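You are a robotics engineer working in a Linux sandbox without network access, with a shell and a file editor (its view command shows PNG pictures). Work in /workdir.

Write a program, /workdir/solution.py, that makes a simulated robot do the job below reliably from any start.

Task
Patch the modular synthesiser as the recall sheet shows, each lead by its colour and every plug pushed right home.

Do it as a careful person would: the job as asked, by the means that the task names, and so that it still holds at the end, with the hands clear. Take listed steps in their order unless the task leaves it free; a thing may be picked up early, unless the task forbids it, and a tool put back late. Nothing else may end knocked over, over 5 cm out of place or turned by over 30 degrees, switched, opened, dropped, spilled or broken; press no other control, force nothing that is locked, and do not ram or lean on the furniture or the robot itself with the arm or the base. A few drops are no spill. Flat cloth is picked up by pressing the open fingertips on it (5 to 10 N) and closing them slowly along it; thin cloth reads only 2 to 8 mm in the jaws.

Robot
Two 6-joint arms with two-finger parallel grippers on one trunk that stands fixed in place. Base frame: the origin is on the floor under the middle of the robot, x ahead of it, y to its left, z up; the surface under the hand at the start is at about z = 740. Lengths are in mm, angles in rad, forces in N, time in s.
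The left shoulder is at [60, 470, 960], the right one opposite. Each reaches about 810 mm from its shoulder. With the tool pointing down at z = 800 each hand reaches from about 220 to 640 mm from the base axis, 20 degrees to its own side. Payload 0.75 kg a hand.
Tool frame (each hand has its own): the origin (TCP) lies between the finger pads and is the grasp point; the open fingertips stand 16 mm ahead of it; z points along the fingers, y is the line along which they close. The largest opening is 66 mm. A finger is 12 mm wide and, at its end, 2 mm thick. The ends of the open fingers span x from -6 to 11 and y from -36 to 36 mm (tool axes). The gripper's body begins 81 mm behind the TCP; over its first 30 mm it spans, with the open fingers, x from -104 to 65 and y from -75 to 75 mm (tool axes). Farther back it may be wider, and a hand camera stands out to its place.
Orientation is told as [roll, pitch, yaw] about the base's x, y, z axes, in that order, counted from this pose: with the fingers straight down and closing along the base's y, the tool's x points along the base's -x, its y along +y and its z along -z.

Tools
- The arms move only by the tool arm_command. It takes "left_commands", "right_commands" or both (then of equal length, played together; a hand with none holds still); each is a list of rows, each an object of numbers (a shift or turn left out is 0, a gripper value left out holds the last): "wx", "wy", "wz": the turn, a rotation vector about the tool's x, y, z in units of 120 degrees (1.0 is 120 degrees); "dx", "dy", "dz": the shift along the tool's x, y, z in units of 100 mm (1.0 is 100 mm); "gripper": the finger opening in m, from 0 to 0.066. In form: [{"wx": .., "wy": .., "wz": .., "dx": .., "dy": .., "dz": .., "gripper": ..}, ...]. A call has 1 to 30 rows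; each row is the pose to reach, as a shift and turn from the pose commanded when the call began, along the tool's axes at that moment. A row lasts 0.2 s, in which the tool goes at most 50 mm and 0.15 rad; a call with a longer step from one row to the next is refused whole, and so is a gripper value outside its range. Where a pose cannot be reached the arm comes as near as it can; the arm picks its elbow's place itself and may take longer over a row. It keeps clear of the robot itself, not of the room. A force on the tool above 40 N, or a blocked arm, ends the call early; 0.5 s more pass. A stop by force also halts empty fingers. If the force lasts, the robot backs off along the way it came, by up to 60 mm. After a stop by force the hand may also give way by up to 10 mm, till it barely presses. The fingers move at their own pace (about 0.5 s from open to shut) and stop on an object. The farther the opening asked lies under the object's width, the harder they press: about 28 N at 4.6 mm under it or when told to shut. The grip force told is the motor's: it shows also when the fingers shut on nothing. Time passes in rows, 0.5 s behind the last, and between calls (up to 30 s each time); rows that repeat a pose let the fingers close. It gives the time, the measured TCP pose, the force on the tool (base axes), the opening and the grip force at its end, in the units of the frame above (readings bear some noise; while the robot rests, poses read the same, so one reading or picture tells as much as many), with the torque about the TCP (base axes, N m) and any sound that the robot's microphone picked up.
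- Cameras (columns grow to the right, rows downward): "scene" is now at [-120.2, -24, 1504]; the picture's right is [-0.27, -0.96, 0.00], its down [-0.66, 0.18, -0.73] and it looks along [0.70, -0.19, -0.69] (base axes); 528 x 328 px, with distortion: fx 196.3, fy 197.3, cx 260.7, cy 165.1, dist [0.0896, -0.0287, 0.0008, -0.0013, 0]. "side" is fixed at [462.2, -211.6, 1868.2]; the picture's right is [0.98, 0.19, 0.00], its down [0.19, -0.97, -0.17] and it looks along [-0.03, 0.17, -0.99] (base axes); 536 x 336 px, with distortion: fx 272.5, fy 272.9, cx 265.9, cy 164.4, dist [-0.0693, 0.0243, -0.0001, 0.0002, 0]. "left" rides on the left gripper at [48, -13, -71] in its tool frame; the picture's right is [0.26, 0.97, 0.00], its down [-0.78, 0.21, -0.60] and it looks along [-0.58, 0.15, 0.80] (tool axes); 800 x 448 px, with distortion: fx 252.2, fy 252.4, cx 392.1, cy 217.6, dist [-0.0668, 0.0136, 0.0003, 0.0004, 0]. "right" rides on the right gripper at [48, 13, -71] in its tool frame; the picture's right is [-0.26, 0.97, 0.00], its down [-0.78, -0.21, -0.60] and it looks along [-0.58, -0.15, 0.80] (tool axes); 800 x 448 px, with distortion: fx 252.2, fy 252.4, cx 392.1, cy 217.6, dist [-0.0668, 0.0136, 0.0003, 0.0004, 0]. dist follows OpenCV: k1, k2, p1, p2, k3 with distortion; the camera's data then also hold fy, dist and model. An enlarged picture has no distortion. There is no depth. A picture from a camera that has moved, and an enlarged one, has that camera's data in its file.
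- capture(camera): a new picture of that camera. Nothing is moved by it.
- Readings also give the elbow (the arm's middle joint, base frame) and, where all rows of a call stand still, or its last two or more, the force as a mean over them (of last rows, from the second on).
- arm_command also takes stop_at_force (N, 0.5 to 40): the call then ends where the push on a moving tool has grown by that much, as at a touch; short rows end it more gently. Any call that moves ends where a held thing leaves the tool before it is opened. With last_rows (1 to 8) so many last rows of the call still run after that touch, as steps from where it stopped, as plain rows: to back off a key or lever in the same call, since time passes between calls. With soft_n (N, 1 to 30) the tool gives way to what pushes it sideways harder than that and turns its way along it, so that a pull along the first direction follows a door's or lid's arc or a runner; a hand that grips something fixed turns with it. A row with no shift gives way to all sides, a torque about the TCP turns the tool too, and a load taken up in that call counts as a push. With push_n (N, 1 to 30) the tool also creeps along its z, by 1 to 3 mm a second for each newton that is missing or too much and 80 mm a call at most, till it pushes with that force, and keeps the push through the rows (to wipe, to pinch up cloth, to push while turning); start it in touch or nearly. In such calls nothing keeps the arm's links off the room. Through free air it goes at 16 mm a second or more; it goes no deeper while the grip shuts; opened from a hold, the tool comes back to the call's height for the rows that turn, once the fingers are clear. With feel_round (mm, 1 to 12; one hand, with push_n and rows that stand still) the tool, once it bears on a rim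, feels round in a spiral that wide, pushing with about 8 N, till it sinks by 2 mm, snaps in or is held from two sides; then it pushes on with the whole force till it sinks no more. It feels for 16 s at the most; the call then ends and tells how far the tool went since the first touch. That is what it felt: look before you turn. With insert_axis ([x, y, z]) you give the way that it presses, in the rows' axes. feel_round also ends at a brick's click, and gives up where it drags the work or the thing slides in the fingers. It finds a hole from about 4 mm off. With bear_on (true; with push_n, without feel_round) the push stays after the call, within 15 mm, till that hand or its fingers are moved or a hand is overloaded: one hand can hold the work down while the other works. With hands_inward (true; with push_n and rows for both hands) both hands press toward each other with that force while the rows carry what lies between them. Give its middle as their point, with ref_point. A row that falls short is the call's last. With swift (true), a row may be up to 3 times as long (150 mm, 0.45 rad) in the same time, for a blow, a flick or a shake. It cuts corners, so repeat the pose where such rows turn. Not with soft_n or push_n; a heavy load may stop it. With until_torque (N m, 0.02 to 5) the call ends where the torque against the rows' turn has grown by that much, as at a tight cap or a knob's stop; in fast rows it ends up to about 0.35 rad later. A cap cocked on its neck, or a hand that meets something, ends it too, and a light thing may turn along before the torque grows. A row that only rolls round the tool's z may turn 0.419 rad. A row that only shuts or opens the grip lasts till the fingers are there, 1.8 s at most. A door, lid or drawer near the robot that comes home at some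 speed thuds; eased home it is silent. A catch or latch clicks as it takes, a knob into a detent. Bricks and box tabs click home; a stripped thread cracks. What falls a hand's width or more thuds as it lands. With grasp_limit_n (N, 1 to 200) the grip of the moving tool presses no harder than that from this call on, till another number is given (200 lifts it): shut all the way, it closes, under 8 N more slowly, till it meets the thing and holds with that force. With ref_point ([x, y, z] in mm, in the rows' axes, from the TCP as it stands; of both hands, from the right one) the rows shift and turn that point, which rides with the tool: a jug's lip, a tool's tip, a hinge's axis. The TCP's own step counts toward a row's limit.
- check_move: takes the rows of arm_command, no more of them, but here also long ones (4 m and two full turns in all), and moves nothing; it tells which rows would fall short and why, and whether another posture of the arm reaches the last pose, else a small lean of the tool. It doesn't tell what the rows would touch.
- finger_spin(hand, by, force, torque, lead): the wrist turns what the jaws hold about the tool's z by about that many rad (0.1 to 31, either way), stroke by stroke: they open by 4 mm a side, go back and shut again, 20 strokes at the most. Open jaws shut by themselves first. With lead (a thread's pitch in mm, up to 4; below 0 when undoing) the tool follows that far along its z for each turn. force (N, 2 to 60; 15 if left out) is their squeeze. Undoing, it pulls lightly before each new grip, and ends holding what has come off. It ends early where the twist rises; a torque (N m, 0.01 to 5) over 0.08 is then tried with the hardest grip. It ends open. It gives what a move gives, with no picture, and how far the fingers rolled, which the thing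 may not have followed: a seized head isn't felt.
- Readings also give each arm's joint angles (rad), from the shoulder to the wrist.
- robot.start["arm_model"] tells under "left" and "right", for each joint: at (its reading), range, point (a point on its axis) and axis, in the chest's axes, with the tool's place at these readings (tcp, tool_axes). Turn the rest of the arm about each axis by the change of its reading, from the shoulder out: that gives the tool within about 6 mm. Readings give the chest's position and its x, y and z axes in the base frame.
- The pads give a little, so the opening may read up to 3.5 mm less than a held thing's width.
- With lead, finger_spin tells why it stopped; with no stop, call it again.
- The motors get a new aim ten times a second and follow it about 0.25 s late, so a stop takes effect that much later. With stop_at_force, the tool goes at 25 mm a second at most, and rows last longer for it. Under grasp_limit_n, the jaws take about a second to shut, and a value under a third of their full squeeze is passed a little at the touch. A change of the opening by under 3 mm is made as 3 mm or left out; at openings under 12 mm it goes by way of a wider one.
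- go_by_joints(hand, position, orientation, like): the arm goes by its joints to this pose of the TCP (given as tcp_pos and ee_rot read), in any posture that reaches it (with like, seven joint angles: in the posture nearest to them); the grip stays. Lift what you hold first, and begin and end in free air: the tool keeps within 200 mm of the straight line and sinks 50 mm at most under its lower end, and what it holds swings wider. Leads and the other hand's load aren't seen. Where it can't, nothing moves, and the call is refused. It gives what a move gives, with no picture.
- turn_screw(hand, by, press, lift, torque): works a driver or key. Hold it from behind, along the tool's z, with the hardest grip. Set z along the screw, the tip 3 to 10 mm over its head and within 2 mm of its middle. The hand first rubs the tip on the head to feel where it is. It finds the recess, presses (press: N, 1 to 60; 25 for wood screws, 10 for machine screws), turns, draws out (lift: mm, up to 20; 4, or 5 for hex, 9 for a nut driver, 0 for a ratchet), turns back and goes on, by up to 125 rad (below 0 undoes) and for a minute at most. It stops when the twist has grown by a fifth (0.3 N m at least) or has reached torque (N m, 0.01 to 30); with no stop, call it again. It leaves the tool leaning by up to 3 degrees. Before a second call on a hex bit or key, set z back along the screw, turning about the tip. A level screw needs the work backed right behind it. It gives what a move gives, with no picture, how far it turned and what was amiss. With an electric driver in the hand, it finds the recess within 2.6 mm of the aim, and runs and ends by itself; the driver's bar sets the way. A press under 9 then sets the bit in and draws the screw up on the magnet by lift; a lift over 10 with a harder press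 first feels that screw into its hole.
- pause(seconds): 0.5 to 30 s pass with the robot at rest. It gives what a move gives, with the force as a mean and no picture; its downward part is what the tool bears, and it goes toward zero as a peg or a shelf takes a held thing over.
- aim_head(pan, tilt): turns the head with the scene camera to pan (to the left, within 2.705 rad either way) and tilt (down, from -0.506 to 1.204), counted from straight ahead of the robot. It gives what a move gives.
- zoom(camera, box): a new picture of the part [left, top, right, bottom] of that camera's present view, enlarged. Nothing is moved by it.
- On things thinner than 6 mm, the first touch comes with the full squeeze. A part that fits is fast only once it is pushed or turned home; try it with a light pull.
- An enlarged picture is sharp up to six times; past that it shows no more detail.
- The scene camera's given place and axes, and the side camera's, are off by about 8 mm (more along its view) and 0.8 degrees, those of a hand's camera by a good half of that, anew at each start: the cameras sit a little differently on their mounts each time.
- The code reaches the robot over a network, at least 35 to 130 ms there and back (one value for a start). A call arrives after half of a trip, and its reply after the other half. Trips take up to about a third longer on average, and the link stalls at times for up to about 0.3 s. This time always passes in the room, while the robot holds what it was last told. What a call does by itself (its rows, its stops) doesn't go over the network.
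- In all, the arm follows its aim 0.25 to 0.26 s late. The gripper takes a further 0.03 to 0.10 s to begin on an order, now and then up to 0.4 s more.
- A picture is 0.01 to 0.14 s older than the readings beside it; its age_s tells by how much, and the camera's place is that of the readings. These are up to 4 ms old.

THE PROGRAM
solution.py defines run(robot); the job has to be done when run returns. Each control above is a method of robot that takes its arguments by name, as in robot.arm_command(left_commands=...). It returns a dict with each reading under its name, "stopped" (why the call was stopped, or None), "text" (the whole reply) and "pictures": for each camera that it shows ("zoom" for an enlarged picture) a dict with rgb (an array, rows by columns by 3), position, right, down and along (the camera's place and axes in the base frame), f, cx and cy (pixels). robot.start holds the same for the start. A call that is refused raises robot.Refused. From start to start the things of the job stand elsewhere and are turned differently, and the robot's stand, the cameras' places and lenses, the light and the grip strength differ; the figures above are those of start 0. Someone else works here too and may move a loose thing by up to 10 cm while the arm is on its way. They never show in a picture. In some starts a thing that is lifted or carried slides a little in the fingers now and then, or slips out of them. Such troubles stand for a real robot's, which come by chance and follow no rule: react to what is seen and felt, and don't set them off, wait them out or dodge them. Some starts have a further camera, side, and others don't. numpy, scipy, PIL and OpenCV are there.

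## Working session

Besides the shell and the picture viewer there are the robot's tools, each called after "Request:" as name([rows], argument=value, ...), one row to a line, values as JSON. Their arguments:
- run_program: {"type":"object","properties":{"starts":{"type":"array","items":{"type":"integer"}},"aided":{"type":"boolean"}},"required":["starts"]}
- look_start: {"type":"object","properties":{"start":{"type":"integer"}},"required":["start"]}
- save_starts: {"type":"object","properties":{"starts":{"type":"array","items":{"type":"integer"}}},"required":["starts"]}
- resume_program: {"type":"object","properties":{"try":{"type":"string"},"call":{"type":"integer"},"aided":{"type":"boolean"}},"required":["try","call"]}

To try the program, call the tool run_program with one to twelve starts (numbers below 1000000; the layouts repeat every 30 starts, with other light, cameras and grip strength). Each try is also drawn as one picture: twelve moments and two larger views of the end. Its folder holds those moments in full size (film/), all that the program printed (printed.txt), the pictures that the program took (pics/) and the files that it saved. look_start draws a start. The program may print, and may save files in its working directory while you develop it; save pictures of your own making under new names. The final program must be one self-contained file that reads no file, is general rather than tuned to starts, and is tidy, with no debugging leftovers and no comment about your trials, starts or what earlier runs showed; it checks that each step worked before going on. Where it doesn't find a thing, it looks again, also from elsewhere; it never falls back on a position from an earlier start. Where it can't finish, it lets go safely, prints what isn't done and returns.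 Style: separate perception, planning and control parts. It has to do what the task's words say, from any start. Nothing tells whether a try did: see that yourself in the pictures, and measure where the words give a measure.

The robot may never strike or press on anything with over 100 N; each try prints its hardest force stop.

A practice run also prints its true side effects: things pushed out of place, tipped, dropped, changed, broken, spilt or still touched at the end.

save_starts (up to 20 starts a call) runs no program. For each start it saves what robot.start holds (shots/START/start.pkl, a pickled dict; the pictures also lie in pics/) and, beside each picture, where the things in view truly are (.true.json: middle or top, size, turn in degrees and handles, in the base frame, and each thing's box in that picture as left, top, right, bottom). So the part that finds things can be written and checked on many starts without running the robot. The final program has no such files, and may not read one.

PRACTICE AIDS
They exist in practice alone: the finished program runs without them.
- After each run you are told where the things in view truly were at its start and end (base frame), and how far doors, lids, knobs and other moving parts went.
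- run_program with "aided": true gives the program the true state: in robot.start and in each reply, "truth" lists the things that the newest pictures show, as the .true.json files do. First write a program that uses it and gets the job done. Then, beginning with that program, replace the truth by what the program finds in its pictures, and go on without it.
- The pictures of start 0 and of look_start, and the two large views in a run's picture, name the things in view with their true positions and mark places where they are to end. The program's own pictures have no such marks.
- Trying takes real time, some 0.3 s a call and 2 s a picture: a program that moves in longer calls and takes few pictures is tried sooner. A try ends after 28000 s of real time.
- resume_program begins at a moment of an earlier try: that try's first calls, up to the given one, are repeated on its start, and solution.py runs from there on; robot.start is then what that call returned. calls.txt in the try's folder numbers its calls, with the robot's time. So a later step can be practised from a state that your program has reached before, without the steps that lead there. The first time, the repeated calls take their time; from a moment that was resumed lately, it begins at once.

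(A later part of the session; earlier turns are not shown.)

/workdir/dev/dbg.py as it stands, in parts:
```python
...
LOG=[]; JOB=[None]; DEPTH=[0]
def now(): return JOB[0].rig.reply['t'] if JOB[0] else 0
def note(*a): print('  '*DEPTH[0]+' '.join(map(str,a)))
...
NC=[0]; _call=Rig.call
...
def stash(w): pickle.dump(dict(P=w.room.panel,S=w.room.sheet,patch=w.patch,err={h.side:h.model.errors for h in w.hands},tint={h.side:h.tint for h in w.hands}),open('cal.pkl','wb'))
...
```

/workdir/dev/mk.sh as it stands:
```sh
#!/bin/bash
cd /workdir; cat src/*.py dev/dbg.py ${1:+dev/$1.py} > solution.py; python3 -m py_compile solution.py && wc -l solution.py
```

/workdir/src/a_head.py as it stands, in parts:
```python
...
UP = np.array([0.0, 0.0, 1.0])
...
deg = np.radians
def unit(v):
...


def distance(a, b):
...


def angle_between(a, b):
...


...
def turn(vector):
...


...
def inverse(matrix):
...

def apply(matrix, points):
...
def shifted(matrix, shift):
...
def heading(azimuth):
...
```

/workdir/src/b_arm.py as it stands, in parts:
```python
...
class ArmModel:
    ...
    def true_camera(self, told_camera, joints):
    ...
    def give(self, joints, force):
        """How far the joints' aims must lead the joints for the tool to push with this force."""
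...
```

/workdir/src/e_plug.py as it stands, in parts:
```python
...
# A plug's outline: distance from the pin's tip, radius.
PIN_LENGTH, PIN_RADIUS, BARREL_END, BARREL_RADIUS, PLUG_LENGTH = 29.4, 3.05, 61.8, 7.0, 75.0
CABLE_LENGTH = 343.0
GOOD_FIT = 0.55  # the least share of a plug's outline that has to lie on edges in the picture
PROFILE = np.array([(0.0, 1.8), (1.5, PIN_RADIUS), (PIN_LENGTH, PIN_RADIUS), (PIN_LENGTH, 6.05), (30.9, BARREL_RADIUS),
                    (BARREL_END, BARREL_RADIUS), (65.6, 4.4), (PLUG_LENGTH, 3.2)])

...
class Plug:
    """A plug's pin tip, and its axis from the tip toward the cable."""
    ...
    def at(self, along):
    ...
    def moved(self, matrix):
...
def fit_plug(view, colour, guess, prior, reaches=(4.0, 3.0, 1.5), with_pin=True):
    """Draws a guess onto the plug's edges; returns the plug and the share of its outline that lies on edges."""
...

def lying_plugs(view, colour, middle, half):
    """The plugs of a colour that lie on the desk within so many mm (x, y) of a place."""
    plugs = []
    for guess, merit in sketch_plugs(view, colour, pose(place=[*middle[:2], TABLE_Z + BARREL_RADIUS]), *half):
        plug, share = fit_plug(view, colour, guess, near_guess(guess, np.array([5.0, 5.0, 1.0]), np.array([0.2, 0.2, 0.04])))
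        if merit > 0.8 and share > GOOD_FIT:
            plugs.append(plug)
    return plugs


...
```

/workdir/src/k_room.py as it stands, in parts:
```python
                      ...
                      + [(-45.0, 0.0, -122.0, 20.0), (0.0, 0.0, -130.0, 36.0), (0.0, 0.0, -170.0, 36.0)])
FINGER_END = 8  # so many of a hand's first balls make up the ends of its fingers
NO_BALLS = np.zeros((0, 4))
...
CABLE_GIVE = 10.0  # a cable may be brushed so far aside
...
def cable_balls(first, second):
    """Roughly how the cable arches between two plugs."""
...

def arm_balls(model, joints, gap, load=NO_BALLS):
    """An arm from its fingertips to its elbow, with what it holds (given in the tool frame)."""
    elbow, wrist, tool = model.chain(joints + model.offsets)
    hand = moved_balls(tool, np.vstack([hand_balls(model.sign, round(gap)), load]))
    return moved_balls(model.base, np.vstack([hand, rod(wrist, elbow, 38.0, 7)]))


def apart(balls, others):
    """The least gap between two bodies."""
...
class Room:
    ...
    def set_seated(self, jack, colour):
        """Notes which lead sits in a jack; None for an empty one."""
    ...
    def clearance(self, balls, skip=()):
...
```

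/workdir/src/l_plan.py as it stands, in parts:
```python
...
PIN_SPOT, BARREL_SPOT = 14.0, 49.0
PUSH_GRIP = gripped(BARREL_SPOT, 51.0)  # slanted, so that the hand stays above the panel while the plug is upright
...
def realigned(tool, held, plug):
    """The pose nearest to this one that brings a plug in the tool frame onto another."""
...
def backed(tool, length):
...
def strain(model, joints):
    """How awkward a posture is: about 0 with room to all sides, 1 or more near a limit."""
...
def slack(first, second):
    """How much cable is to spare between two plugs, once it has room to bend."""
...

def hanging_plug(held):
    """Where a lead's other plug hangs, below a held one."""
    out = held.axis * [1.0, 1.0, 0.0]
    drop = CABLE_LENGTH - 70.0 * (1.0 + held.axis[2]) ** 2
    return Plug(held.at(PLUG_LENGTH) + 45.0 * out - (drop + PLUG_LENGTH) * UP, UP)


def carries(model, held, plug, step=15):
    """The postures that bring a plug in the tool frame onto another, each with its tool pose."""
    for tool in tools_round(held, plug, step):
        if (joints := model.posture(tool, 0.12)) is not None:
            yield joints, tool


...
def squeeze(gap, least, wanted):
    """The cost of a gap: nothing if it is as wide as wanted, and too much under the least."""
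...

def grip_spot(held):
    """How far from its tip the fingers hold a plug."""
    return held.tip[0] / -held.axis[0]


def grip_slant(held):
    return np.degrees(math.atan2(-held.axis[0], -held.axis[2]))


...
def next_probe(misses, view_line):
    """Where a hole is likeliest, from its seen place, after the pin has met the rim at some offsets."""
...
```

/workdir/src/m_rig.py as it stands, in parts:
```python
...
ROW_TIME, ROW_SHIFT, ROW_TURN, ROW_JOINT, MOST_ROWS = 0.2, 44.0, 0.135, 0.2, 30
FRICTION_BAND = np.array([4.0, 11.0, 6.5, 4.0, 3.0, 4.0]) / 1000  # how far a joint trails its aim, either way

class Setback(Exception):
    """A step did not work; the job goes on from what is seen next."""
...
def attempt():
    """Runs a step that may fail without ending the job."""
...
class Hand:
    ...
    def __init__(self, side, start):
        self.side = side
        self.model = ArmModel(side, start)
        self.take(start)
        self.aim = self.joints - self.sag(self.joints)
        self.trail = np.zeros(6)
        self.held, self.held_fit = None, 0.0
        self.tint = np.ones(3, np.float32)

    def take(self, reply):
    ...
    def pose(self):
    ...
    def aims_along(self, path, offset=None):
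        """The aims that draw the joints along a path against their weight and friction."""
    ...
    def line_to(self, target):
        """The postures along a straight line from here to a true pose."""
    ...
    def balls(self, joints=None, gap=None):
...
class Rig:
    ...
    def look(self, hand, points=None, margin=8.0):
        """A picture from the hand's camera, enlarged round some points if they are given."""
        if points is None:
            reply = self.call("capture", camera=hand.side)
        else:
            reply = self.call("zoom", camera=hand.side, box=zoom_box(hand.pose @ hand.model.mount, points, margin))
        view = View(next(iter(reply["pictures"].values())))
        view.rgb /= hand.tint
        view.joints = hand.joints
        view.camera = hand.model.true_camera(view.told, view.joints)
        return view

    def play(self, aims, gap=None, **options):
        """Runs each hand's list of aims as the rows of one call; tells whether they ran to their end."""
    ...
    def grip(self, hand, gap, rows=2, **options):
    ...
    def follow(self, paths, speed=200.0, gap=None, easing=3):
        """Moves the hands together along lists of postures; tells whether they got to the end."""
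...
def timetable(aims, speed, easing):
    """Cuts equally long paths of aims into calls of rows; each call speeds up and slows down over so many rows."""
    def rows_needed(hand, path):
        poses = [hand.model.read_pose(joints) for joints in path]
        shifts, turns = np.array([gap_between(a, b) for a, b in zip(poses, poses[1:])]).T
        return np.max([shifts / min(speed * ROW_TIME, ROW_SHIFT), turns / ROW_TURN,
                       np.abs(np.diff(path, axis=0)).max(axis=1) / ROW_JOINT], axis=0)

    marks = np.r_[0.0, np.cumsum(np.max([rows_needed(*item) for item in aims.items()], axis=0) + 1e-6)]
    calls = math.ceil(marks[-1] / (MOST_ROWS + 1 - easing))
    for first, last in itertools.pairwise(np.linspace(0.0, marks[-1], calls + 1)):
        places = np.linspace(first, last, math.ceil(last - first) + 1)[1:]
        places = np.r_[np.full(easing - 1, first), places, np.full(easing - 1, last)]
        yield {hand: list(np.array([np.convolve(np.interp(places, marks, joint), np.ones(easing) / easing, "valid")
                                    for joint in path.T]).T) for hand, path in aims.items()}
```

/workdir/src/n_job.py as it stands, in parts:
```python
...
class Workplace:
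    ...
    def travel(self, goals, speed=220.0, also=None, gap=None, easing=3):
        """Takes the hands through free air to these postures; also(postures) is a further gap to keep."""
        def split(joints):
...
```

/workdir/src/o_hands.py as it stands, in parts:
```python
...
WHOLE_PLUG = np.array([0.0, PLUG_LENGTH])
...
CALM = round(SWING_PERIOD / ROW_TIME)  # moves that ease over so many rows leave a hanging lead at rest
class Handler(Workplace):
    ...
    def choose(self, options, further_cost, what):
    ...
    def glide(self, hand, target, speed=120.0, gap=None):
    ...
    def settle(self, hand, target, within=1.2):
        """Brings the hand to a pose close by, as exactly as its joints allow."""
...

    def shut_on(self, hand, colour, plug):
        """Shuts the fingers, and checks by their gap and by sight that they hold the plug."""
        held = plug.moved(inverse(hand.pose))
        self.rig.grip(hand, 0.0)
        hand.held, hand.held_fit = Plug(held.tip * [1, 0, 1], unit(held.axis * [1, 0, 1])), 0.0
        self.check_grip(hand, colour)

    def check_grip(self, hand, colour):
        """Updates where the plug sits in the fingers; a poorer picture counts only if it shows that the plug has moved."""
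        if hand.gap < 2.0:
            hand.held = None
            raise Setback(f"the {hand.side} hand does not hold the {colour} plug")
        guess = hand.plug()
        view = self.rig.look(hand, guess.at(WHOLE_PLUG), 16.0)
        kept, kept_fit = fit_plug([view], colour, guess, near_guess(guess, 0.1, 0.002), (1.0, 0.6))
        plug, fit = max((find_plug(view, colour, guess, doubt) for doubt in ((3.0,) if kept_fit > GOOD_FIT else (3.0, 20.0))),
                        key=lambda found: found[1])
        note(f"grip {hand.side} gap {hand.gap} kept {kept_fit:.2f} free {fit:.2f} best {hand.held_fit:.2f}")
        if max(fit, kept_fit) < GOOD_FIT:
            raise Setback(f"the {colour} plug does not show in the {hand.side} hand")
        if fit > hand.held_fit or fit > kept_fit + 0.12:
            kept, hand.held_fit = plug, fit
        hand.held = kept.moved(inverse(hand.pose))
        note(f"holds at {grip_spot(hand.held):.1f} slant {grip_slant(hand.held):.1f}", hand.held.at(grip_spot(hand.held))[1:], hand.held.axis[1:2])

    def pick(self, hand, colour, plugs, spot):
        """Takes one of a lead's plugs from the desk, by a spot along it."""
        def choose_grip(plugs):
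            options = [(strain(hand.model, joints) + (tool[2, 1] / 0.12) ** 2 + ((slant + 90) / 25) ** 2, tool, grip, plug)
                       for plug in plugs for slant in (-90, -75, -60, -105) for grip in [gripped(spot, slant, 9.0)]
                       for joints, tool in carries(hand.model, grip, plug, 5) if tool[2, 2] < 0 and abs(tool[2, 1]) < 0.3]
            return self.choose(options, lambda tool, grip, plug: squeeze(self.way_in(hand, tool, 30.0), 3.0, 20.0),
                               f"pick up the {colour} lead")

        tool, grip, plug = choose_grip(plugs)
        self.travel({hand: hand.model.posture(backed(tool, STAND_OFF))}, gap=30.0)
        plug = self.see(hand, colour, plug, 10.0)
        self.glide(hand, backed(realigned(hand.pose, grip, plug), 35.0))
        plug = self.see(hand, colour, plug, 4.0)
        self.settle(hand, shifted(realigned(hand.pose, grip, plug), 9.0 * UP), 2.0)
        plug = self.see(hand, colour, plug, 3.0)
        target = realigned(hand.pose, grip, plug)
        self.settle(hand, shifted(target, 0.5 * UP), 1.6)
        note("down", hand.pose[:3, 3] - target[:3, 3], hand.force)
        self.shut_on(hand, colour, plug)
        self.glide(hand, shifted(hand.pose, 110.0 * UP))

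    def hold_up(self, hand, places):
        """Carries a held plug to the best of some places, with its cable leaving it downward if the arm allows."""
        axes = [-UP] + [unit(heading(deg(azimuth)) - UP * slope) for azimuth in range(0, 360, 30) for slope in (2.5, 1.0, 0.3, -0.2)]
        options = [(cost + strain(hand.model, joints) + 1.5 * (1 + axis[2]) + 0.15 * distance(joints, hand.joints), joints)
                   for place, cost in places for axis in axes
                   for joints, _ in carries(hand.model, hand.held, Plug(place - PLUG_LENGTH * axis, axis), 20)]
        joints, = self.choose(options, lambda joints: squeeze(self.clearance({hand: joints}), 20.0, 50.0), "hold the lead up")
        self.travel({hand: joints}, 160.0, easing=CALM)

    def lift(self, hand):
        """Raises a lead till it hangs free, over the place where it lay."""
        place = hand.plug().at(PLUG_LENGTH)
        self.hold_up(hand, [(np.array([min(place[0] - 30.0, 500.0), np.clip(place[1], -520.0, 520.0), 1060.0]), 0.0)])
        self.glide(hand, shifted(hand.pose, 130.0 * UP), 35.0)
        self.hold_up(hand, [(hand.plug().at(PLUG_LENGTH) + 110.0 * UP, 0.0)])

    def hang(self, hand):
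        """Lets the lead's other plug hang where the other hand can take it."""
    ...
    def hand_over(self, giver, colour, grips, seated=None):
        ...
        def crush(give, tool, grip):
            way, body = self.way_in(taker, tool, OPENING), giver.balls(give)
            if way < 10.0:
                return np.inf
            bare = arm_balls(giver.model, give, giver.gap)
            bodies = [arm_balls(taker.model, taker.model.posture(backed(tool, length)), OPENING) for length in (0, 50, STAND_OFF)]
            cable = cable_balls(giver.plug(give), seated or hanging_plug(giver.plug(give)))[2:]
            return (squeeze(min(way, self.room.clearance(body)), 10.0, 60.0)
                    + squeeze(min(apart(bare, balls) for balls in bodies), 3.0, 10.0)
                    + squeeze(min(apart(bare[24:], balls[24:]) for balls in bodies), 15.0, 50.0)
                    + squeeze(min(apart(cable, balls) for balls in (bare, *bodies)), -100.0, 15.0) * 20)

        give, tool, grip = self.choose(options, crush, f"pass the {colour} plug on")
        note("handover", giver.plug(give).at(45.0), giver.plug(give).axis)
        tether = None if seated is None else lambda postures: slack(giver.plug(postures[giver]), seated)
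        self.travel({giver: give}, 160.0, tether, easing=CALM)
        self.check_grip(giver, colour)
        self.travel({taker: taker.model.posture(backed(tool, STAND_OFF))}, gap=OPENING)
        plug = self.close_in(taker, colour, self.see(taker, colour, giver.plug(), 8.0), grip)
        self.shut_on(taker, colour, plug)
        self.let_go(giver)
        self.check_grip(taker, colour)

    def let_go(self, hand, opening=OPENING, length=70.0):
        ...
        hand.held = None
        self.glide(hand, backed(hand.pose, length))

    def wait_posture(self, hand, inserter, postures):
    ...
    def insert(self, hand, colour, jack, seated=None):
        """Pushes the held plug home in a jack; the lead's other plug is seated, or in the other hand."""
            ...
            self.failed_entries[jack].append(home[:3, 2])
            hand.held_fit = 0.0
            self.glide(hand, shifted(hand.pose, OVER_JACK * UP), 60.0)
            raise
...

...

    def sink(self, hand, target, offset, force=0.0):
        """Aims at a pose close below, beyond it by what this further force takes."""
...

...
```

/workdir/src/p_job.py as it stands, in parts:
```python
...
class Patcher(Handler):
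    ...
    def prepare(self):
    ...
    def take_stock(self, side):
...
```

View /workdir/runs/022_start0/film.png

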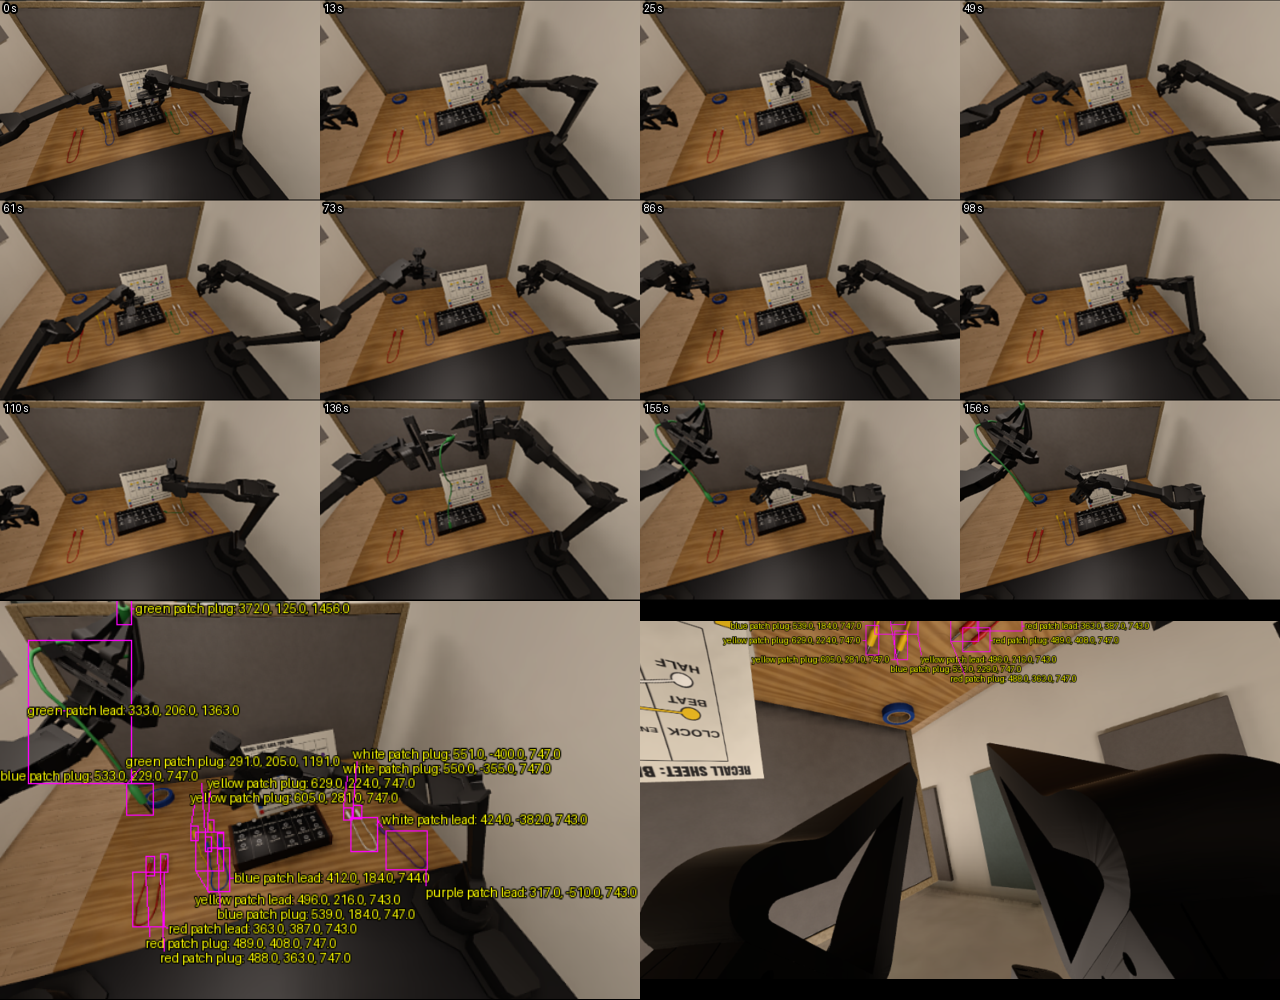

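```bash
cd /workdir; python3 - <<'E'
def sub(f,a,b,n=1):
    s=open(f).read(); assert s.count(a)>=1,(f,a); open(f,'w').write(s.replace(a,b) if n==0 else s.replace(a,b,n))
def between(f,a,b,new):
    s=open(f).read(); i=s.index(a); j=s.index(b,i) if b else len(s); open(f,'w').write(s[:i]+new+s[j:])
f='src/e_plug.py'
sub(f,'29.4, 3.05, 61.8, 7.0, 75.0','29.4, 3.0, 61.8, 7.0, 74.0'); sub(f,'(PLUG_LENGTH, 3.2)','(PLUG_LENGTH, 3.3)'); sub(f,'CABLE_LENGTH = 343.0','CABLE_LENGTH, CABLE_BEND = 345.0, 34.0')
sub(f,'def lying_plugs(','''def in_fingers(tool, held, shift, tilt):
    """A prior that holds a plug midway between the fingers, and near a given place in the tool frame."""
    def errors(plug):
        plug = plug.moved(into)
        return np.r_[(plug.at(spot) - held.at(spot) * [1, 0, 1]) / [shift, 0.5, shift],
                     (plug.axis - held.axis * [1, 0, 1]) / [tilt, 0.012, tilt]]
    into, spot = inverse(tool), grip_spot(held)
    return errors


def grip_spot(held):
    """How far from its tip the fingers hold a plug that is given in the tool frame."""
    return held.tip[0] / -held.axis[0]


def lying_plugs(''')
g='src/l_plan.py'
between(g,'def grip_spot(','def grip_slant','')
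between(g,'def hanging_plug(','def carries(','')
sub('src/k_room.py','def arm_balls(','''def dangling_balls(held):
    """How a lead's cable and other plug hang from a held plug."""
    out, lengths = heading(math.atan2(held.axis[1], held.axis[0])), np.linspace(0.0, CABLE_LENGTH + PLUG_LENGTH, 30)
    slopes = 4 * np.arctan(math.tan(angle_between(held.axis, -UP) / 4) * np.exp(-(lengths[1:] - lengths[1] / 2) / CABLE_BEND))
    curve = held.at(PLUG_LENGTH) + np.cumsum(np.outer(np.sin(slopes), out) - np.outer(np.cos(slopes), UP), axis=0) * lengths[1]
    return np.c_[curve, np.full(len(curve), 3.0)]


def hanging_plug(held):
    return Plug(dangling_balls(held)[-1, :3], UP)


def arm_balls(''')
sub('src/k_room.py','FINGER_END = 8  # so many of a hand\'s first balls make up the ends of its fingers','FINGER_END, FINGERS = 8, 24  # so many of a hand\'s first balls make up the ends of its fingers, and the whole fingers')
f='src/m_rig.py'
sub(f,'self.held, self.held_fit = None, 0.0','self.held = None')
sub(f,'np.array([4.0, 11.0, 6.5, 4.0, 3.0, 4.0])','np.array([4.5, 12.5, 7.0, 4.0, 3.0, 4.0])')
sub(f,'''        view.camera = hand.model.true_camera(view.told, view.joints)
''','''        view.camera = hand.model.true_camera(view.told, view.joints)
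        hand.read = view.told @ inverse(hand.model.told_mount)
''')
sub(f,'calls = math.ceil(marks[-1] / (MOST_ROWS + 1 - easing))','calls = math.ceil(marks[-1] / (MOST_ROWS - easing))')
sub(f,'np.full(easing - 1, last)]','np.full(easing, last)]')
f='src/o_hands.py'
between(f,'    def shut_on','    def pick','''    def shut_on(self, hand, colour, plug):
        """Shuts the fingers, and checks by their gap and by sight that they hold the plug."""
        held = plug.moved(inverse(hand.pose))
        self.rig.grip(hand, 0.0)
        hand.held = Plug(held.tip * [1, 0, 1], unit(held.axis * [1, 0, 1]))
        self.check_grip(hand, colour, 1.5)

    def check_grip(self, hand, colour, doubt=0.3, with_pin=True):
        """Refines where the plug sits in the fingers, or finds it anew if it has slid."""
        if hand.gap < 2.0:
            hand.held = None
            raise Setback(f"the {hand.side} hand does not hold the {colour} plug")
        view, best = self.rig.look(hand, hand.plug().at(WHOLE_PLUG), 16.0), (None, 0.0)
        for shift, reaches in ((doubt, (3.0 * doubt, 1.5)), (4.0, (4.0, 3.0, 1.5)), (10.0, (10.0, 6.0, 3.0, 1.5))):
            plug, share = fit_plug(view, colour, hand.plug(), in_fingers(hand.pose, hand.held, shift, 0.025 * shift), reaches, with_pin)
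            best = (plug, share) if share > best[1] + 0.07 else best
            note(f"grip#{view.n} {hand.side} {shift} {share:.2f}") if shift == doubt or best[0] is plug else None
        if best[1] < GOOD_FIT:
            raise Setback(f"the {colour} plug does not show in the {hand.side} hand")
        hand.held = best[0].moved(inverse(hand.pose))
        LOG[-1].update(colour=colour, plug=(best[0].tip, best[0].axis), share=best[1])
        note(f"holds at {grip_spot(hand.held):.1f} slant {grip_slant(hand.held):.1f}", hand.held.at(grip_spot(hand.held))[1:], hand.gap)

''')
between(f,'    def hold_up','    def lift','''    def drape(self, holder, postures):
        """How far a lead that dangles from one hand stays from the gripper bodies and the arms."""
        cable = dangling_balls(holder.plug(postures.get(holder)))
        return min(apart(cable, arm_balls(hand.model, postures.get(hand, hand.joints), hand.gap)[FINGERS * (hand is holder):])
                   for hand in self.hands)

    def carry(self, hand, joints):
        """Travels with a dangling lead, gently, and so that it does not fall over an arm."""
        self.travel({hand: joints}, 160.0, lambda postures: self.drape(hand, postures) + CABLE_GIVE, easing=CALM)

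    def hold_up(self, hand, places):
        """Carries a held plug to the best of some places, with its cable leaving it downward if the arm allows."""
        axes = [-UP] + [unit(heading(deg(azimuth)) - UP * slope) for azimuth in range(0, 360, 30) for slope in (2.5, 1.0, 0.3, -0.2)]
        options = [(cost + strain(hand.model, joints) + 1.0 * (1 + axis[2]) + 0.15 * distance(joints, hand.joints), joints)
                   for place, cost in places for axis in axes
                   for joints, _ in carries(hand.model, hand.held, Plug(place - PLUG_LENGTH * axis, axis), 20)]
        joints, = self.choose(options, lambda joints: squeeze(self.clearance({hand: joints}), 20.0, 50.0)
                              + squeeze(self.drape(hand, {hand: joints}), 8.0, 30.0), "hold the lead up")
        self.carry(hand, joints)

''')
sub(f,'''            cable = cable_balls(giver.plug(give), seated or hanging_plug(giver.plug(give)))[2:]
''','''            cable = (cable_balls(giver.plug(give), seated) if seated else dangling_balls(giver.plug(give)))[2:]
''')
sub(f,'apart(bare[24:], balls[24:])','apart(bare[FINGERS:], balls[FINGERS:])')
sub(f,'''        tether = None if seated is None else lambda postures: slack(giver.plug(postures[giver]), seated)
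        self.travel({giver: give}, 160.0, tether, easing=CALM)
''','''        if seated:
            self.travel({giver: give}, 160.0, lambda postures: slack(giver.plug(postures[giver]), seated))
        else:
            self.carry(giver, give)
''')
sub(f,'''        self.glide(hand, backed(hand.pose, length))
''','''        goal = backed(hand.pose, length)
        if not self.rig.follow({hand: hand.line_to(goal)}, 120.0):
            self.glide(hand, goal)
''')
sub(f,'''            self.check_grip(hand, colour)
            snapped = self.press(hand, self.find_hole(hand, colour, mouth))''','''            self.check_grip(hand, colour, with_pin=False)
            snapped = self.press(hand, *self.find_hole(hand, colour, mouth))''')
sub(f,'            hand.held_fit = 0.0\n','')
between(f,'    def sink(',None,'''    def lean(self, hand, target, offset, forces):
        """Aims at a pose close by, and beyond it by what each of these forces takes in turn."""
        path = hand.line_to(target)
        aims = [hand.aims_along(path, offset)[-1] + hand.model.give(path[-1], force) for force in forces]
        return all(self.rig.play(call) for call in timetable({hand: np.array([hand.aim, *aims])}, 40.0, 1))

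    def find_hole(self, hand, colour, mouth):
        """Probes lightly till the pin slips into the jack; returns the tool pose in which the plug will be home."""
        view_line, misses = unit((mouth - apply(hand.pose, hand.model.mount[:3, 3]))[:2]), []
        for _ in range(8):
            hover = realigned(hand.pose, hand.held, Plug(mouth + next_probe(misses, view_line) + 2.5 * UP, UP))
            self.settle(hand, hover, 1.3)
            offset = hand.joints - hand.aim - hand.trail
            for _ in range(3):
                self.lean(hand, shifted(hover, (hand.pose[2, 3] - hover[2, 3] - 4.5) * UP), offset, [np.zeros(3)])
                tip = hand.plug().tip - mouth
                note("probe", tip, hand.force)
                if tip[2] < -3.5:
                    return realigned(hand.pose, hand.held, Plug(mouth + [*tip[:2] / 2, -PIN_LENGTH], UP)), offset
            misses.append(tip[:2])
            self.lean(hand, shifted(hand.pose, 5.0 * UP), offset, [np.zeros(3)])
        raise Setback(f"the {colour} plug does not find the hole")

    def press(self, hand, home, offset):
        """Sinks the hand to a pose straight below it, harder only while the plug stands; tells whether it snapped in."""
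        force = np.zeros(3)
        for _ in range(24):
            before = hand.pose[2, 3] - home[2, 3]
            wiggle = [4.0 * heading(angle) for angle in np.arange(4) * np.pi / 2] if force[2] < -7.0 else []
            went_on = self.lean(hand, shifted(home, max(before - 4.5, -2.5) * UP), offset, force + np.array([*wiggle, np.zeros(3)]))
            left, snapped = hand.pose[:3, 3] - home[:3, 3], "snap" in self.rig.reply["text"]
            note("press", force, left, hand.force, snapped)
            if snapped or left[2] < -2.0 or not went_on or hand.force[2] > 33.0:
                break
            if left[2] < 16.0:
                home = shifted(home, 0.5 * left * [1, 1, 0])
                force[:2] = np.clip(force[:2] + 0.4 * hand.force[:2], -8.0, 8.0)
            force[2] -= 4.0 * (before - left[2] < 2.0)
        self.lean(hand, hand.pose, offset, [np.zeros(3)])
        return snapped


''')
E
cat > dev/ex17.py <<'E'
def run(robot):
    w=Patcher(robot); rig=w.rig; L,R=w.hands
    try:
        w.prepare(); stash(w); w.take_stock('left'); col='red'
        w.pick(L,col,w.lying['left'][col],PIN_SPOT); w.lift(L); w.hang(L); w.take(R,col,hanging_plug(L.plug()),PUSH_GRIP,45.0); print('READY',NC[0])
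        own=w.press
        def builtin(soft):
            def press(hand,home,offset):
                for n in (6,12,18,24,30):
                    ax=[float(a) for a in hand.read[:3,:3].T@(hand.read[:3,:3]@hand.pose[:3,:3].T@-UP)]
                    rig.play({hand:[hand.aim]*10},push_n=n,insert_axis=ax,**({'soft_n':soft} if soft else {})); hand.aim=hand.joints-offset; hand.trail=np.zeros(6)
                    sn='snap' in rig.reply['text']; note('push',n,hand.pose[:3,3]-home[:3,3],hand.force,sn,rig.reply['text'].split('\n')[0][:100])
                    if sn: return True
                return False
            return press
        def pull(hand,*a):
            T=hand.pose; rig.follow({hand:hand.line_to(shifted(T,70*UP))},30.); note('pulled',hand.pose[:3,3]-T[:3,3],hand.gap); w.check_grip(hand,col)
        w.let_go=pull
        for k,jack in enumerate((9,7,10,9,7,10,6)):
            w.press=[own,builtin(None),builtin(2)][(k+k//3)%3]; note('METHOD',(k+k//3)%3)
            with attempt(): w.insert(R,col,jack)
            w.room.set_seated(jack,None)
            if R.held is None: break
    except Exception as e: print('FAILED',now(),repr(e),[f'{f.name}:{f.lineno}' for f in traceback.extract_tb(e.__traceback__) if f.name!='g'][-6:])
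    finally: pickle.dump(LOG,open('log.pkl','wb')); print((' '*200+'\n')*12)
E
dev/mk.sh ex17
```

```text
1936 solution.py
```

Request:
run_program(starts=[31,35,37])

```text
start 31: the program ran to its end; ended at 126 s after 68 calls; force stops 0; side effects: modular red lead a is still touched; picture: runs/025_start31/film.png
truly, at the start (base frame, mm): yellow patch lead middle [318.0, 241.0, 743.0]; yellow patch plug middle [446.0, 253.0, 747.0], turned 89.0 degrees; yellow patch plug middle [442.0, 207.0, 747.0], turned 85.0 degrees; white patch lead middle [305.0, -437.0, 743.0]; white patch plug middle [430.0, -411.0, 747.0], turned 91.0 degrees; white patch plug middle [431.0, -456.0, 747.0], turned 91.0 degrees; blue patch lead middle [317.0, 145.0, 743.0]; blue patch plug middle [443.0, 167.0, 747.0], turned 90.0 degrees; blue patch plug middle [443.0, 122.0, 747.0], turned 90.0 degrees; green patch lead middle [347.0, -344.0, 743.0]; green patch plug middle [474.0, -324.0, 747.0], turned 88.0 degrees; green patch plug middle [472.0, -369.0, 747.0], turned 88.0 degrees; red patch lead middle [477.0, 262.0, 743.0]; red patch plug middle [585.0, 216.0, 747.0], turned 73.0 degrees; red patch plug middle [572.0, 173.0, 747.0], turned 73.0 degrees; purple patch lead middle [289.0, -574.0, 743.0]
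truly, at the end (base frame, mm): yellow patch lead middle [318.0, 238.0, 743.0]; yellow patch plug middle [442.0, 230.0, 747.0], turned 75.0 degrees; yellow patch plug middle [442.0, 207.0, 747.0], turned 85.0 degrees; white patch lead middle [305.0, -437.0, 743.0]; white patch plug middle [430.0, -411.0, 747.0], turned 91.0 degrees; white patch plug middle [431.0, -456.0, 747.0], turned 91.0 degrees; blue patch lead middle [317.0, 145.0, 743.0]; blue patch plug middle [443.0, 167.0, 747.0], turned 90.0 degrees; blue patch plug middle [443.0, 122.0, 747.0], turned 90.0 degrees; green patch lead middle [347.0, -344.0, 743.0]; green patch plug middle [474.0, -324.0, 747.0], turned 88.0 degrees; green patch plug middle [472.0, -369.0, 747.0], turned 88.0 degrees; red patch lead middle [387.0, 155.0, 1252.0]; red patch plug middle [374.0, 132.0, 1459.0], turned 138.0 degrees; red patch plug middle [380.0, 136.0, 1045.0], turned -178.0 degrees; purple patch lead middle [289.0, -574.0, 743.0]
nd to take the red plug') ['run:1916', 'take:1613', 'choose_tool:1607', 'choose:1463']

start 35: the program ran to its end; ended at 300 s after 189 calls; force stops 0; side effects: modular red lead b is still touched; modular red lead a is still touched; picture: runs/025_start35/film.png
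truly, at the start (base frame, mm): yellow patch lead middle [329.0, 228.0, 743.0]; yellow patch plug middle [454.0, 256.0, 747.0], turned 93.0 degrees; yellow patch plug middle [456.0, 211.0, 747.0], turned 93.0 degrees; white patch lead middle [314.0, -430.0, 743.0]; white patch plug middle [440.0, -411.0, 747.0], turned 88.0 degrees; white patch plug middle [439.0, -456.0, 747.0], turned 88.0 degrees; blue patch lead middle [310.0, 160.0, 743.0]; blue patch plug middle [437.0, 173.0, 747.0], turned 86.0 degrees; blue patch plug middle [434.0, 128.0, 747.0], turned 86.0 degrees; green patch lead middle [279.0, -344.0, 743.0]; green patch plug middle [403.0, -310.0, 747.0], turned 95.0 degrees; green patch plug middle [407.0, -354.0, 747.0], turned 95.0 degrees; red patch lead middle [344.0, 344.0, 743.0]; red patch plug middle [471.0, 361.0, 747.0], turned 87.0 degrees; red patch plug middle [469.0, 316.0, 747.0], turned 87.0 degrees; purple patch lead middle [279.0, -540.0, 743.0]
truly, at the end (base frame, mm): yellow patch lead middle [329.0, 228.0, 743.0]; yellow patch plug middle [454.0, 256.0, 747.0], turned 93.0 degrees; yellow patch plug middle [456.0, 211.0, 747.0], turned 93.0 degrees; white patch lead middle [314.0, -430.0, 743.0]; white patch plug middle [440.0, -411.0, 747.0], turned 88.0 degrees; white patch plug middle [439.0, -456.0, 747.0], turned 88.0 degrees; blue patch lead middle [310.0, 160.0, 743.0]; blue patch plug middle [437.0, 173.0, 747.0], turned 86.0 degrees; blue patch plug middle [434.0, 128.0, 747.0], turned 86.0 degrees; green patch lead middle [279.0, -344.0, 743.0]; green patch plug middle [403.0, -310.0, 747.0], turned 95.0 degrees; green patch plug middle [407.0, -354.0, 747.0], turned 95.0 degrees; red patch lead middle [455.0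, -36.0, 936.0]; red patch plug middle [490.0, -11.0, 1086.0], turned 76.0 degrees; red patch plug middle [381.0, -121.0, 848.0], turned 99.0 degrees; purple patch lead middle [279.0, -540.0, 743.0]
8 -4.4 40.8] 12.2
  grip#53 right 0.3 0.68
  holds at 48.9 slant 46.4 [-0.3  4.8] 12.2

start 37: the program ran to its end; ended at 263 s after 165 calls; force stops 2, the hardest at 40 N; side effects: modular red lead b is still touched; modular red lead a is still touched; modular red lead is still touched; picture: runs/025_start37/film.png
truly, at the start (base frame, mm): yellow patch lead middle [398.0, 272.0, 743.0]; yellow patch plug middle [524.0, 297.0, 747.0], turned 91.0 degrees; yellow patch plug middle [525.0, 252.0, 747.0], turned 91.0 degrees; white patch lead middle [467.0, -368.0, 743.0]; white patch plug middle [592.0, -340.0, 747.0], turned 92.0 degrees; white patch plug middle [594.0, -385.0, 747.0], turned 92.0 degrees; blue patch lead middle [367.0, 195.0, 743.0]; blue patch plug middle [493.0, 217.0, 747.0], turned 90.0 degrees; blue patch plug middle [493.0, 172.0, 747.0], turned 90.0 degrees; green patch lead middle [351.0, -277.0, 743.0]; green patch plug middle [478.0, -273.0, 747.0], turned 82.0 degrees; green patch plug middle [472.0, -317.0, 747.0], turned 82.0 degrees; red patch lead middle [337.0, 367.0, 743.0]; red patch plug middle [463.0, 386.0, 747.0], turned 89.0 degrees; red patch plug middle [462.0, 341.0, 747.0], turned 89.0 degrees; purple patch lead middle [324.0, -565.0, 743.0]
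truly, at the end (base frame, mm): yellow patch lead middle [398.0, 272.0, 743.0]; yellow patch plug middle [524.0, 297.0, 747.0], turned 91.0 degrees; yellow patch plug middle [525.0, 252.0, 747.0], turned 91.0 degrees; white patch lead middle [467.0, -368.0, 743.0]; white patch plug middle [592.0, -340.0, 747.0], turned 92.0 degrees; white patch plug middle [594.0, -385.0, 747.0], turned 92.0 degrees; blue patch lead middle [367.0, 195.0, 743.0]; blue patch plug middle [493.0, 217.0, 747.0], turned 90.0 degrees; blue patch plug middle [493.0, 172.0, 747.0], turned 90.0 degrees; green patch lead middle [351.0, -278.0, 743.0]; green patch plug middle [478.0, -273.0, 747.0], turned 82.0 degrees; green patch plug middle [472.0, -317.0, 747.0], turned 82.0 degrees; red patch lead middle [499.0, 6.0, 965.0]; red patch plug middle [535.0, 41.0, 1095.0], turned 101.0 degrees; red patch plug middle [408.0, -74.0, 902.0], turned 100.0 degrees; purple patch lead middle [324.0, -565.0, 743.0]

  chose at 0.27
  HEARD heard: pop
setback: the right hand does not hold the red plug
```

```bash
cd /workdir; for s in 31 35; do echo == $s; sed -n '/READY/,$p' runs/025_start$s/printed.txt | grep -v "chose\|grip#\|^ *$\|azimuth" | cut -c1-130 | sed 's/  */ /g'; done
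```

```text
== 31
== 35
READY 74
METHOD 0
>insert right red 9 t=126 c=74
 holds at 48.1 slant 51.2 [0.1 6. ] 12.5
 jack 0.67 [-0.2 0.5 0.9]
 holds at 48.1 slant 51.2 [-0. 6.] 12.5
 probe [-0. 0.2 -2.4] [-0.2 1. 0.7]
 probe [-0.2 0.2 -9.3] [-2.9 -1.8 0.8]
 press [0. 0. 0.] [ 0.2 0.1 18.2] [-1.4 -0.2 5.5] False
 press [ 0. 0. -4.] [-0. -0.3 12.6] [ 0.5 -3.1 5.8] False
 press [ 0.2 -1.2 -4. ] [-0. 0. 11.2] [-1.3 -1.3 9.9] False
 press [-0.3 -1.8 -8. ] [-0.2 -0.4 7.8] [ 0.8 -0.2 13. ] False
 press [ 0. -1.8 -8. ] [ 0. -0.2 4.5] [ 1.7 1.7 13.4] False
 press [ 0.7 -1.2 -8. ] [-0. 0.2 1.4] [ 1.7 2.5 12.1] False
 press [ 1.4 -0.2 -8. ] [ 0. 0.4 -0.6] [-1.6 -0.6 14.3] True
 HEARD heard: pop
 pulled [ 0.4 0.5 69.4] 12.2
 holds at 48.0 slant 50.5 [-0.1 5.8] 12.2
METHOD 1
>insert right red 7 t=154 c=92
 holds at 47.9 slant 49.9 [-0.1 6. ] 12.2
 jack 0.64 [-0.5 0.6 0.3]
 holds at 48.1 slant 49.9 [-0.1 5.8] 12.0
 probe [ 0.3 -0.8 -0.9] [-2.8 -2. 1.7]
 probe [-0.2 0. -6.8] [-0.6 -1.8 0.3]
 push 6 [-0.1 0.6 13.3] [-2.5 -3.4 4.5] False t: 168.8
 push 12 [-0.1 0.7 11.3] [-5.9 -6.5 11.4] False t: 171.4
 push 18 [ 0.3 0.8 10.6] [-8.4 -9.2 17.6] False t: 174.0
 push 24 [0. 0.6 0.4] [-9.5 -9.7 20.4] True t: 176.6
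 HEARD heard: pop
 pulled [ 1.4 0.8 50.3] 12.0
 holds at 48.0 slant 49.5 [-0.1 5.8] 12.0
METHOD 2
>insert right red 10 t=180 c=108
 holds at 48.0 slant 49.7 [-0.1 5.7] 12.0
 jack 0.61 [-1. 0.7 1.1]
 holds at 48.1 slant 49.7 [-0.1 5.6] 12.0
 probe [ 0.2 0.9 -1.4] [0.3 0.9 0.6]
 probe [-0.2 -0.2 -5.2] [0.9 1.1 1.8]
 push 6 [ 0.1 -0.3 12.4] [-0.9 -0.6 4.2] False t: 191.2
 push 12 [ 0.1 -0. 9.8] [-3.1 -2.2 11.1] False t: 193.7
 push 18 [-0. -0. -0.7] [-3.4 -2.3 14.3] True t: 196.3
 HEARD heard: pop
 pulled [-3.5 -1.6 54.7] 12.2
 holds at 48.3 slant 49.5 [-0.2 5.6] 12.2
METHOD 1
>insert right red 9 t=200 c=121
 holds at 48.3 slant 49.5 [-0.1 5.5] 12.2
 jack 0.68 [-2.5 -0.3 0.6]
 holds at 48.3 slant 49.3 [-0.2 5.6] 12.2
 probe [-0.7 0.8 -1.4] [-3.2 -3.6 2.9]
 probe [-1. 1.2 -5.7] [-0.4 -0.1 0.9]
 push 6 [-0.3 0.8 17. ] [-3.8 -0.1 5.6] False t: 212.1
 push 12 [ 0.6 0.3 12.2] [-5.9 -2. 10.7] False t: 214.7
 push 18 [ 0.9 0.5 10.6] [-8.9 -4.7 17.6] False t: 217.3
 push 24 [0.6 0.1 3.9] [-10.8 -6.2 21.2] False t: 219.8
 push 30 [ 1. -0. -0.3] [-15.7 -9.9 29.2] True t: 222.4
 HEARD heard: pop
 pulled [ 1.7 -2.9 43. ] 12.2
 holds at 48.2 slant 49.1 [-0.2 5.4] 12.2
METHOD 2
>insert right red 7 t=226 c=137
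 holds at 48.2 slant 49.1 [-0.2 5.3] 12.2
 jack 0.64 [-1.8 -0.2 0.3]
 holds at 48.3 slant 49.1 [-0.2 5.2] 12.2
 probe [ 0.5 -1.9 0.6] [-1.7 -3.1 2.9]
 probe [-0.3 0.3 -5.9] [-1.4 -0.8 1. ]
 push 6 [-0.2 0.9 13.3] [-2.5 -1.3 4.6] False t: 239.6
 push 12 [-0.5 0.9 11.4] [-4.1 -2.7 10.6] False t: 242.2
 push 18 [-0.7 0.6 1.7] [-3.2 -2.8 14.7] True t: 244.8
 HEARD heard: pop
 pulled [-1.1 -5.6 51.5] 12.2
 holds at 48.4 slant 49.1 [-0.2 5.1] 12.2
METHOD 0
>insert right red 10 t=249 c=152
 holds at 48.3 slant 47.9 [-0.2 5.3] 12.2
 jack 0.72 [-2.9 0.2 1.2]
 holds at 48.3 slant 47.9 [-0.2 5.4] 12.2
 probe [ 0.5 1.7 -0.4] [0.7 0.8 1.2]
 probe [ 1.2 1.9 -1.2] [-4.1 0.2 6.9]
 probe [ 0.4 0.2 -4.2] [0.2 2.3 1.9]
 press [0. 0. 0.] [ 0.3 0.4 21.7] [-0.6 -3.1 0.4] False
 press [0. 0. 0.] [-0.1 0.2 19. ] [-1. 0.4 3.1] False
 press [0. 0. 0.] [ 0.1 0.2 17.8] [-1. -2.9 5.6] False
 press [ 0. 0. -4.] [-0.1 0. 14.4] [ 1.6 -1.9 4.3] False
 press [ 0.6 -0.8 -4. ] [ 0.2 0.2 11.9] [-1.9 -2.7 6.9] False
 press [-0.1 -1.8 -4. ] [ 0.3 -0.2 10.9] [-2.7 -0.6 10.8] False
 press [-1.2 -2.1 -8. ] [-0.2 -0.3 8.6] [ 3.2 1.9 14. ] False
 press [ 0.1 -1.3 -8. ] [ 0.2 -0.2 6.7] [ 0.3 1.6 13.1] False
 press [ 0.2 -0.7 -12. ] [ 0.3 -0.2 2.3] [ 3.5 -0.2 13.5] False
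 press [ 1.6 -0.8 -12. ] [-0.2 0.3 -0.4] [ 0.1 1.1 15.7] True
 HEARD heard: pop
 pulled [-1.1 -3.1 61.9] 12.2
 holds at 48.5 slant 47.8 [-0.2 5.1] 12.2
METHOD 2
>insert right red 6 t=276 c=174
 holds at 48.5 slant 46.6 [-0.2 5.2] 12.2
 jack 0.69 [-1.9 -0.5 0.3]
 holds at 48.7 slant 46.6 [-0.2 4.9] 12.2
 probe [ 0.1 -0.7 -0.6] [-1.8 -2.4 2.3]
 probe [-0.6 0.3 -4. ] [-0.1 -1.3 0.3]
 push 6 [-0.1 0.7 14.4] [-3.4 -2.3 3.9] False t: 288.0
 push 12 [-0. 0.5 11.6] [-4.7 -3.3 10.2] False t: 290.6
 push 18 [-0.4 0.2 2.3] [-3.7 -2.6 14.6] False t: 293.1
 push 24 [-0.2 0.1 0.1] [-4. -3.3 22.2] True t: 295.7
 HEARD heard: pop
 pulled [-5.8 -4.4 40.8] 12.2
 holds at 48.9 slant 46.4 [-0.3 4.8] 12.2
```

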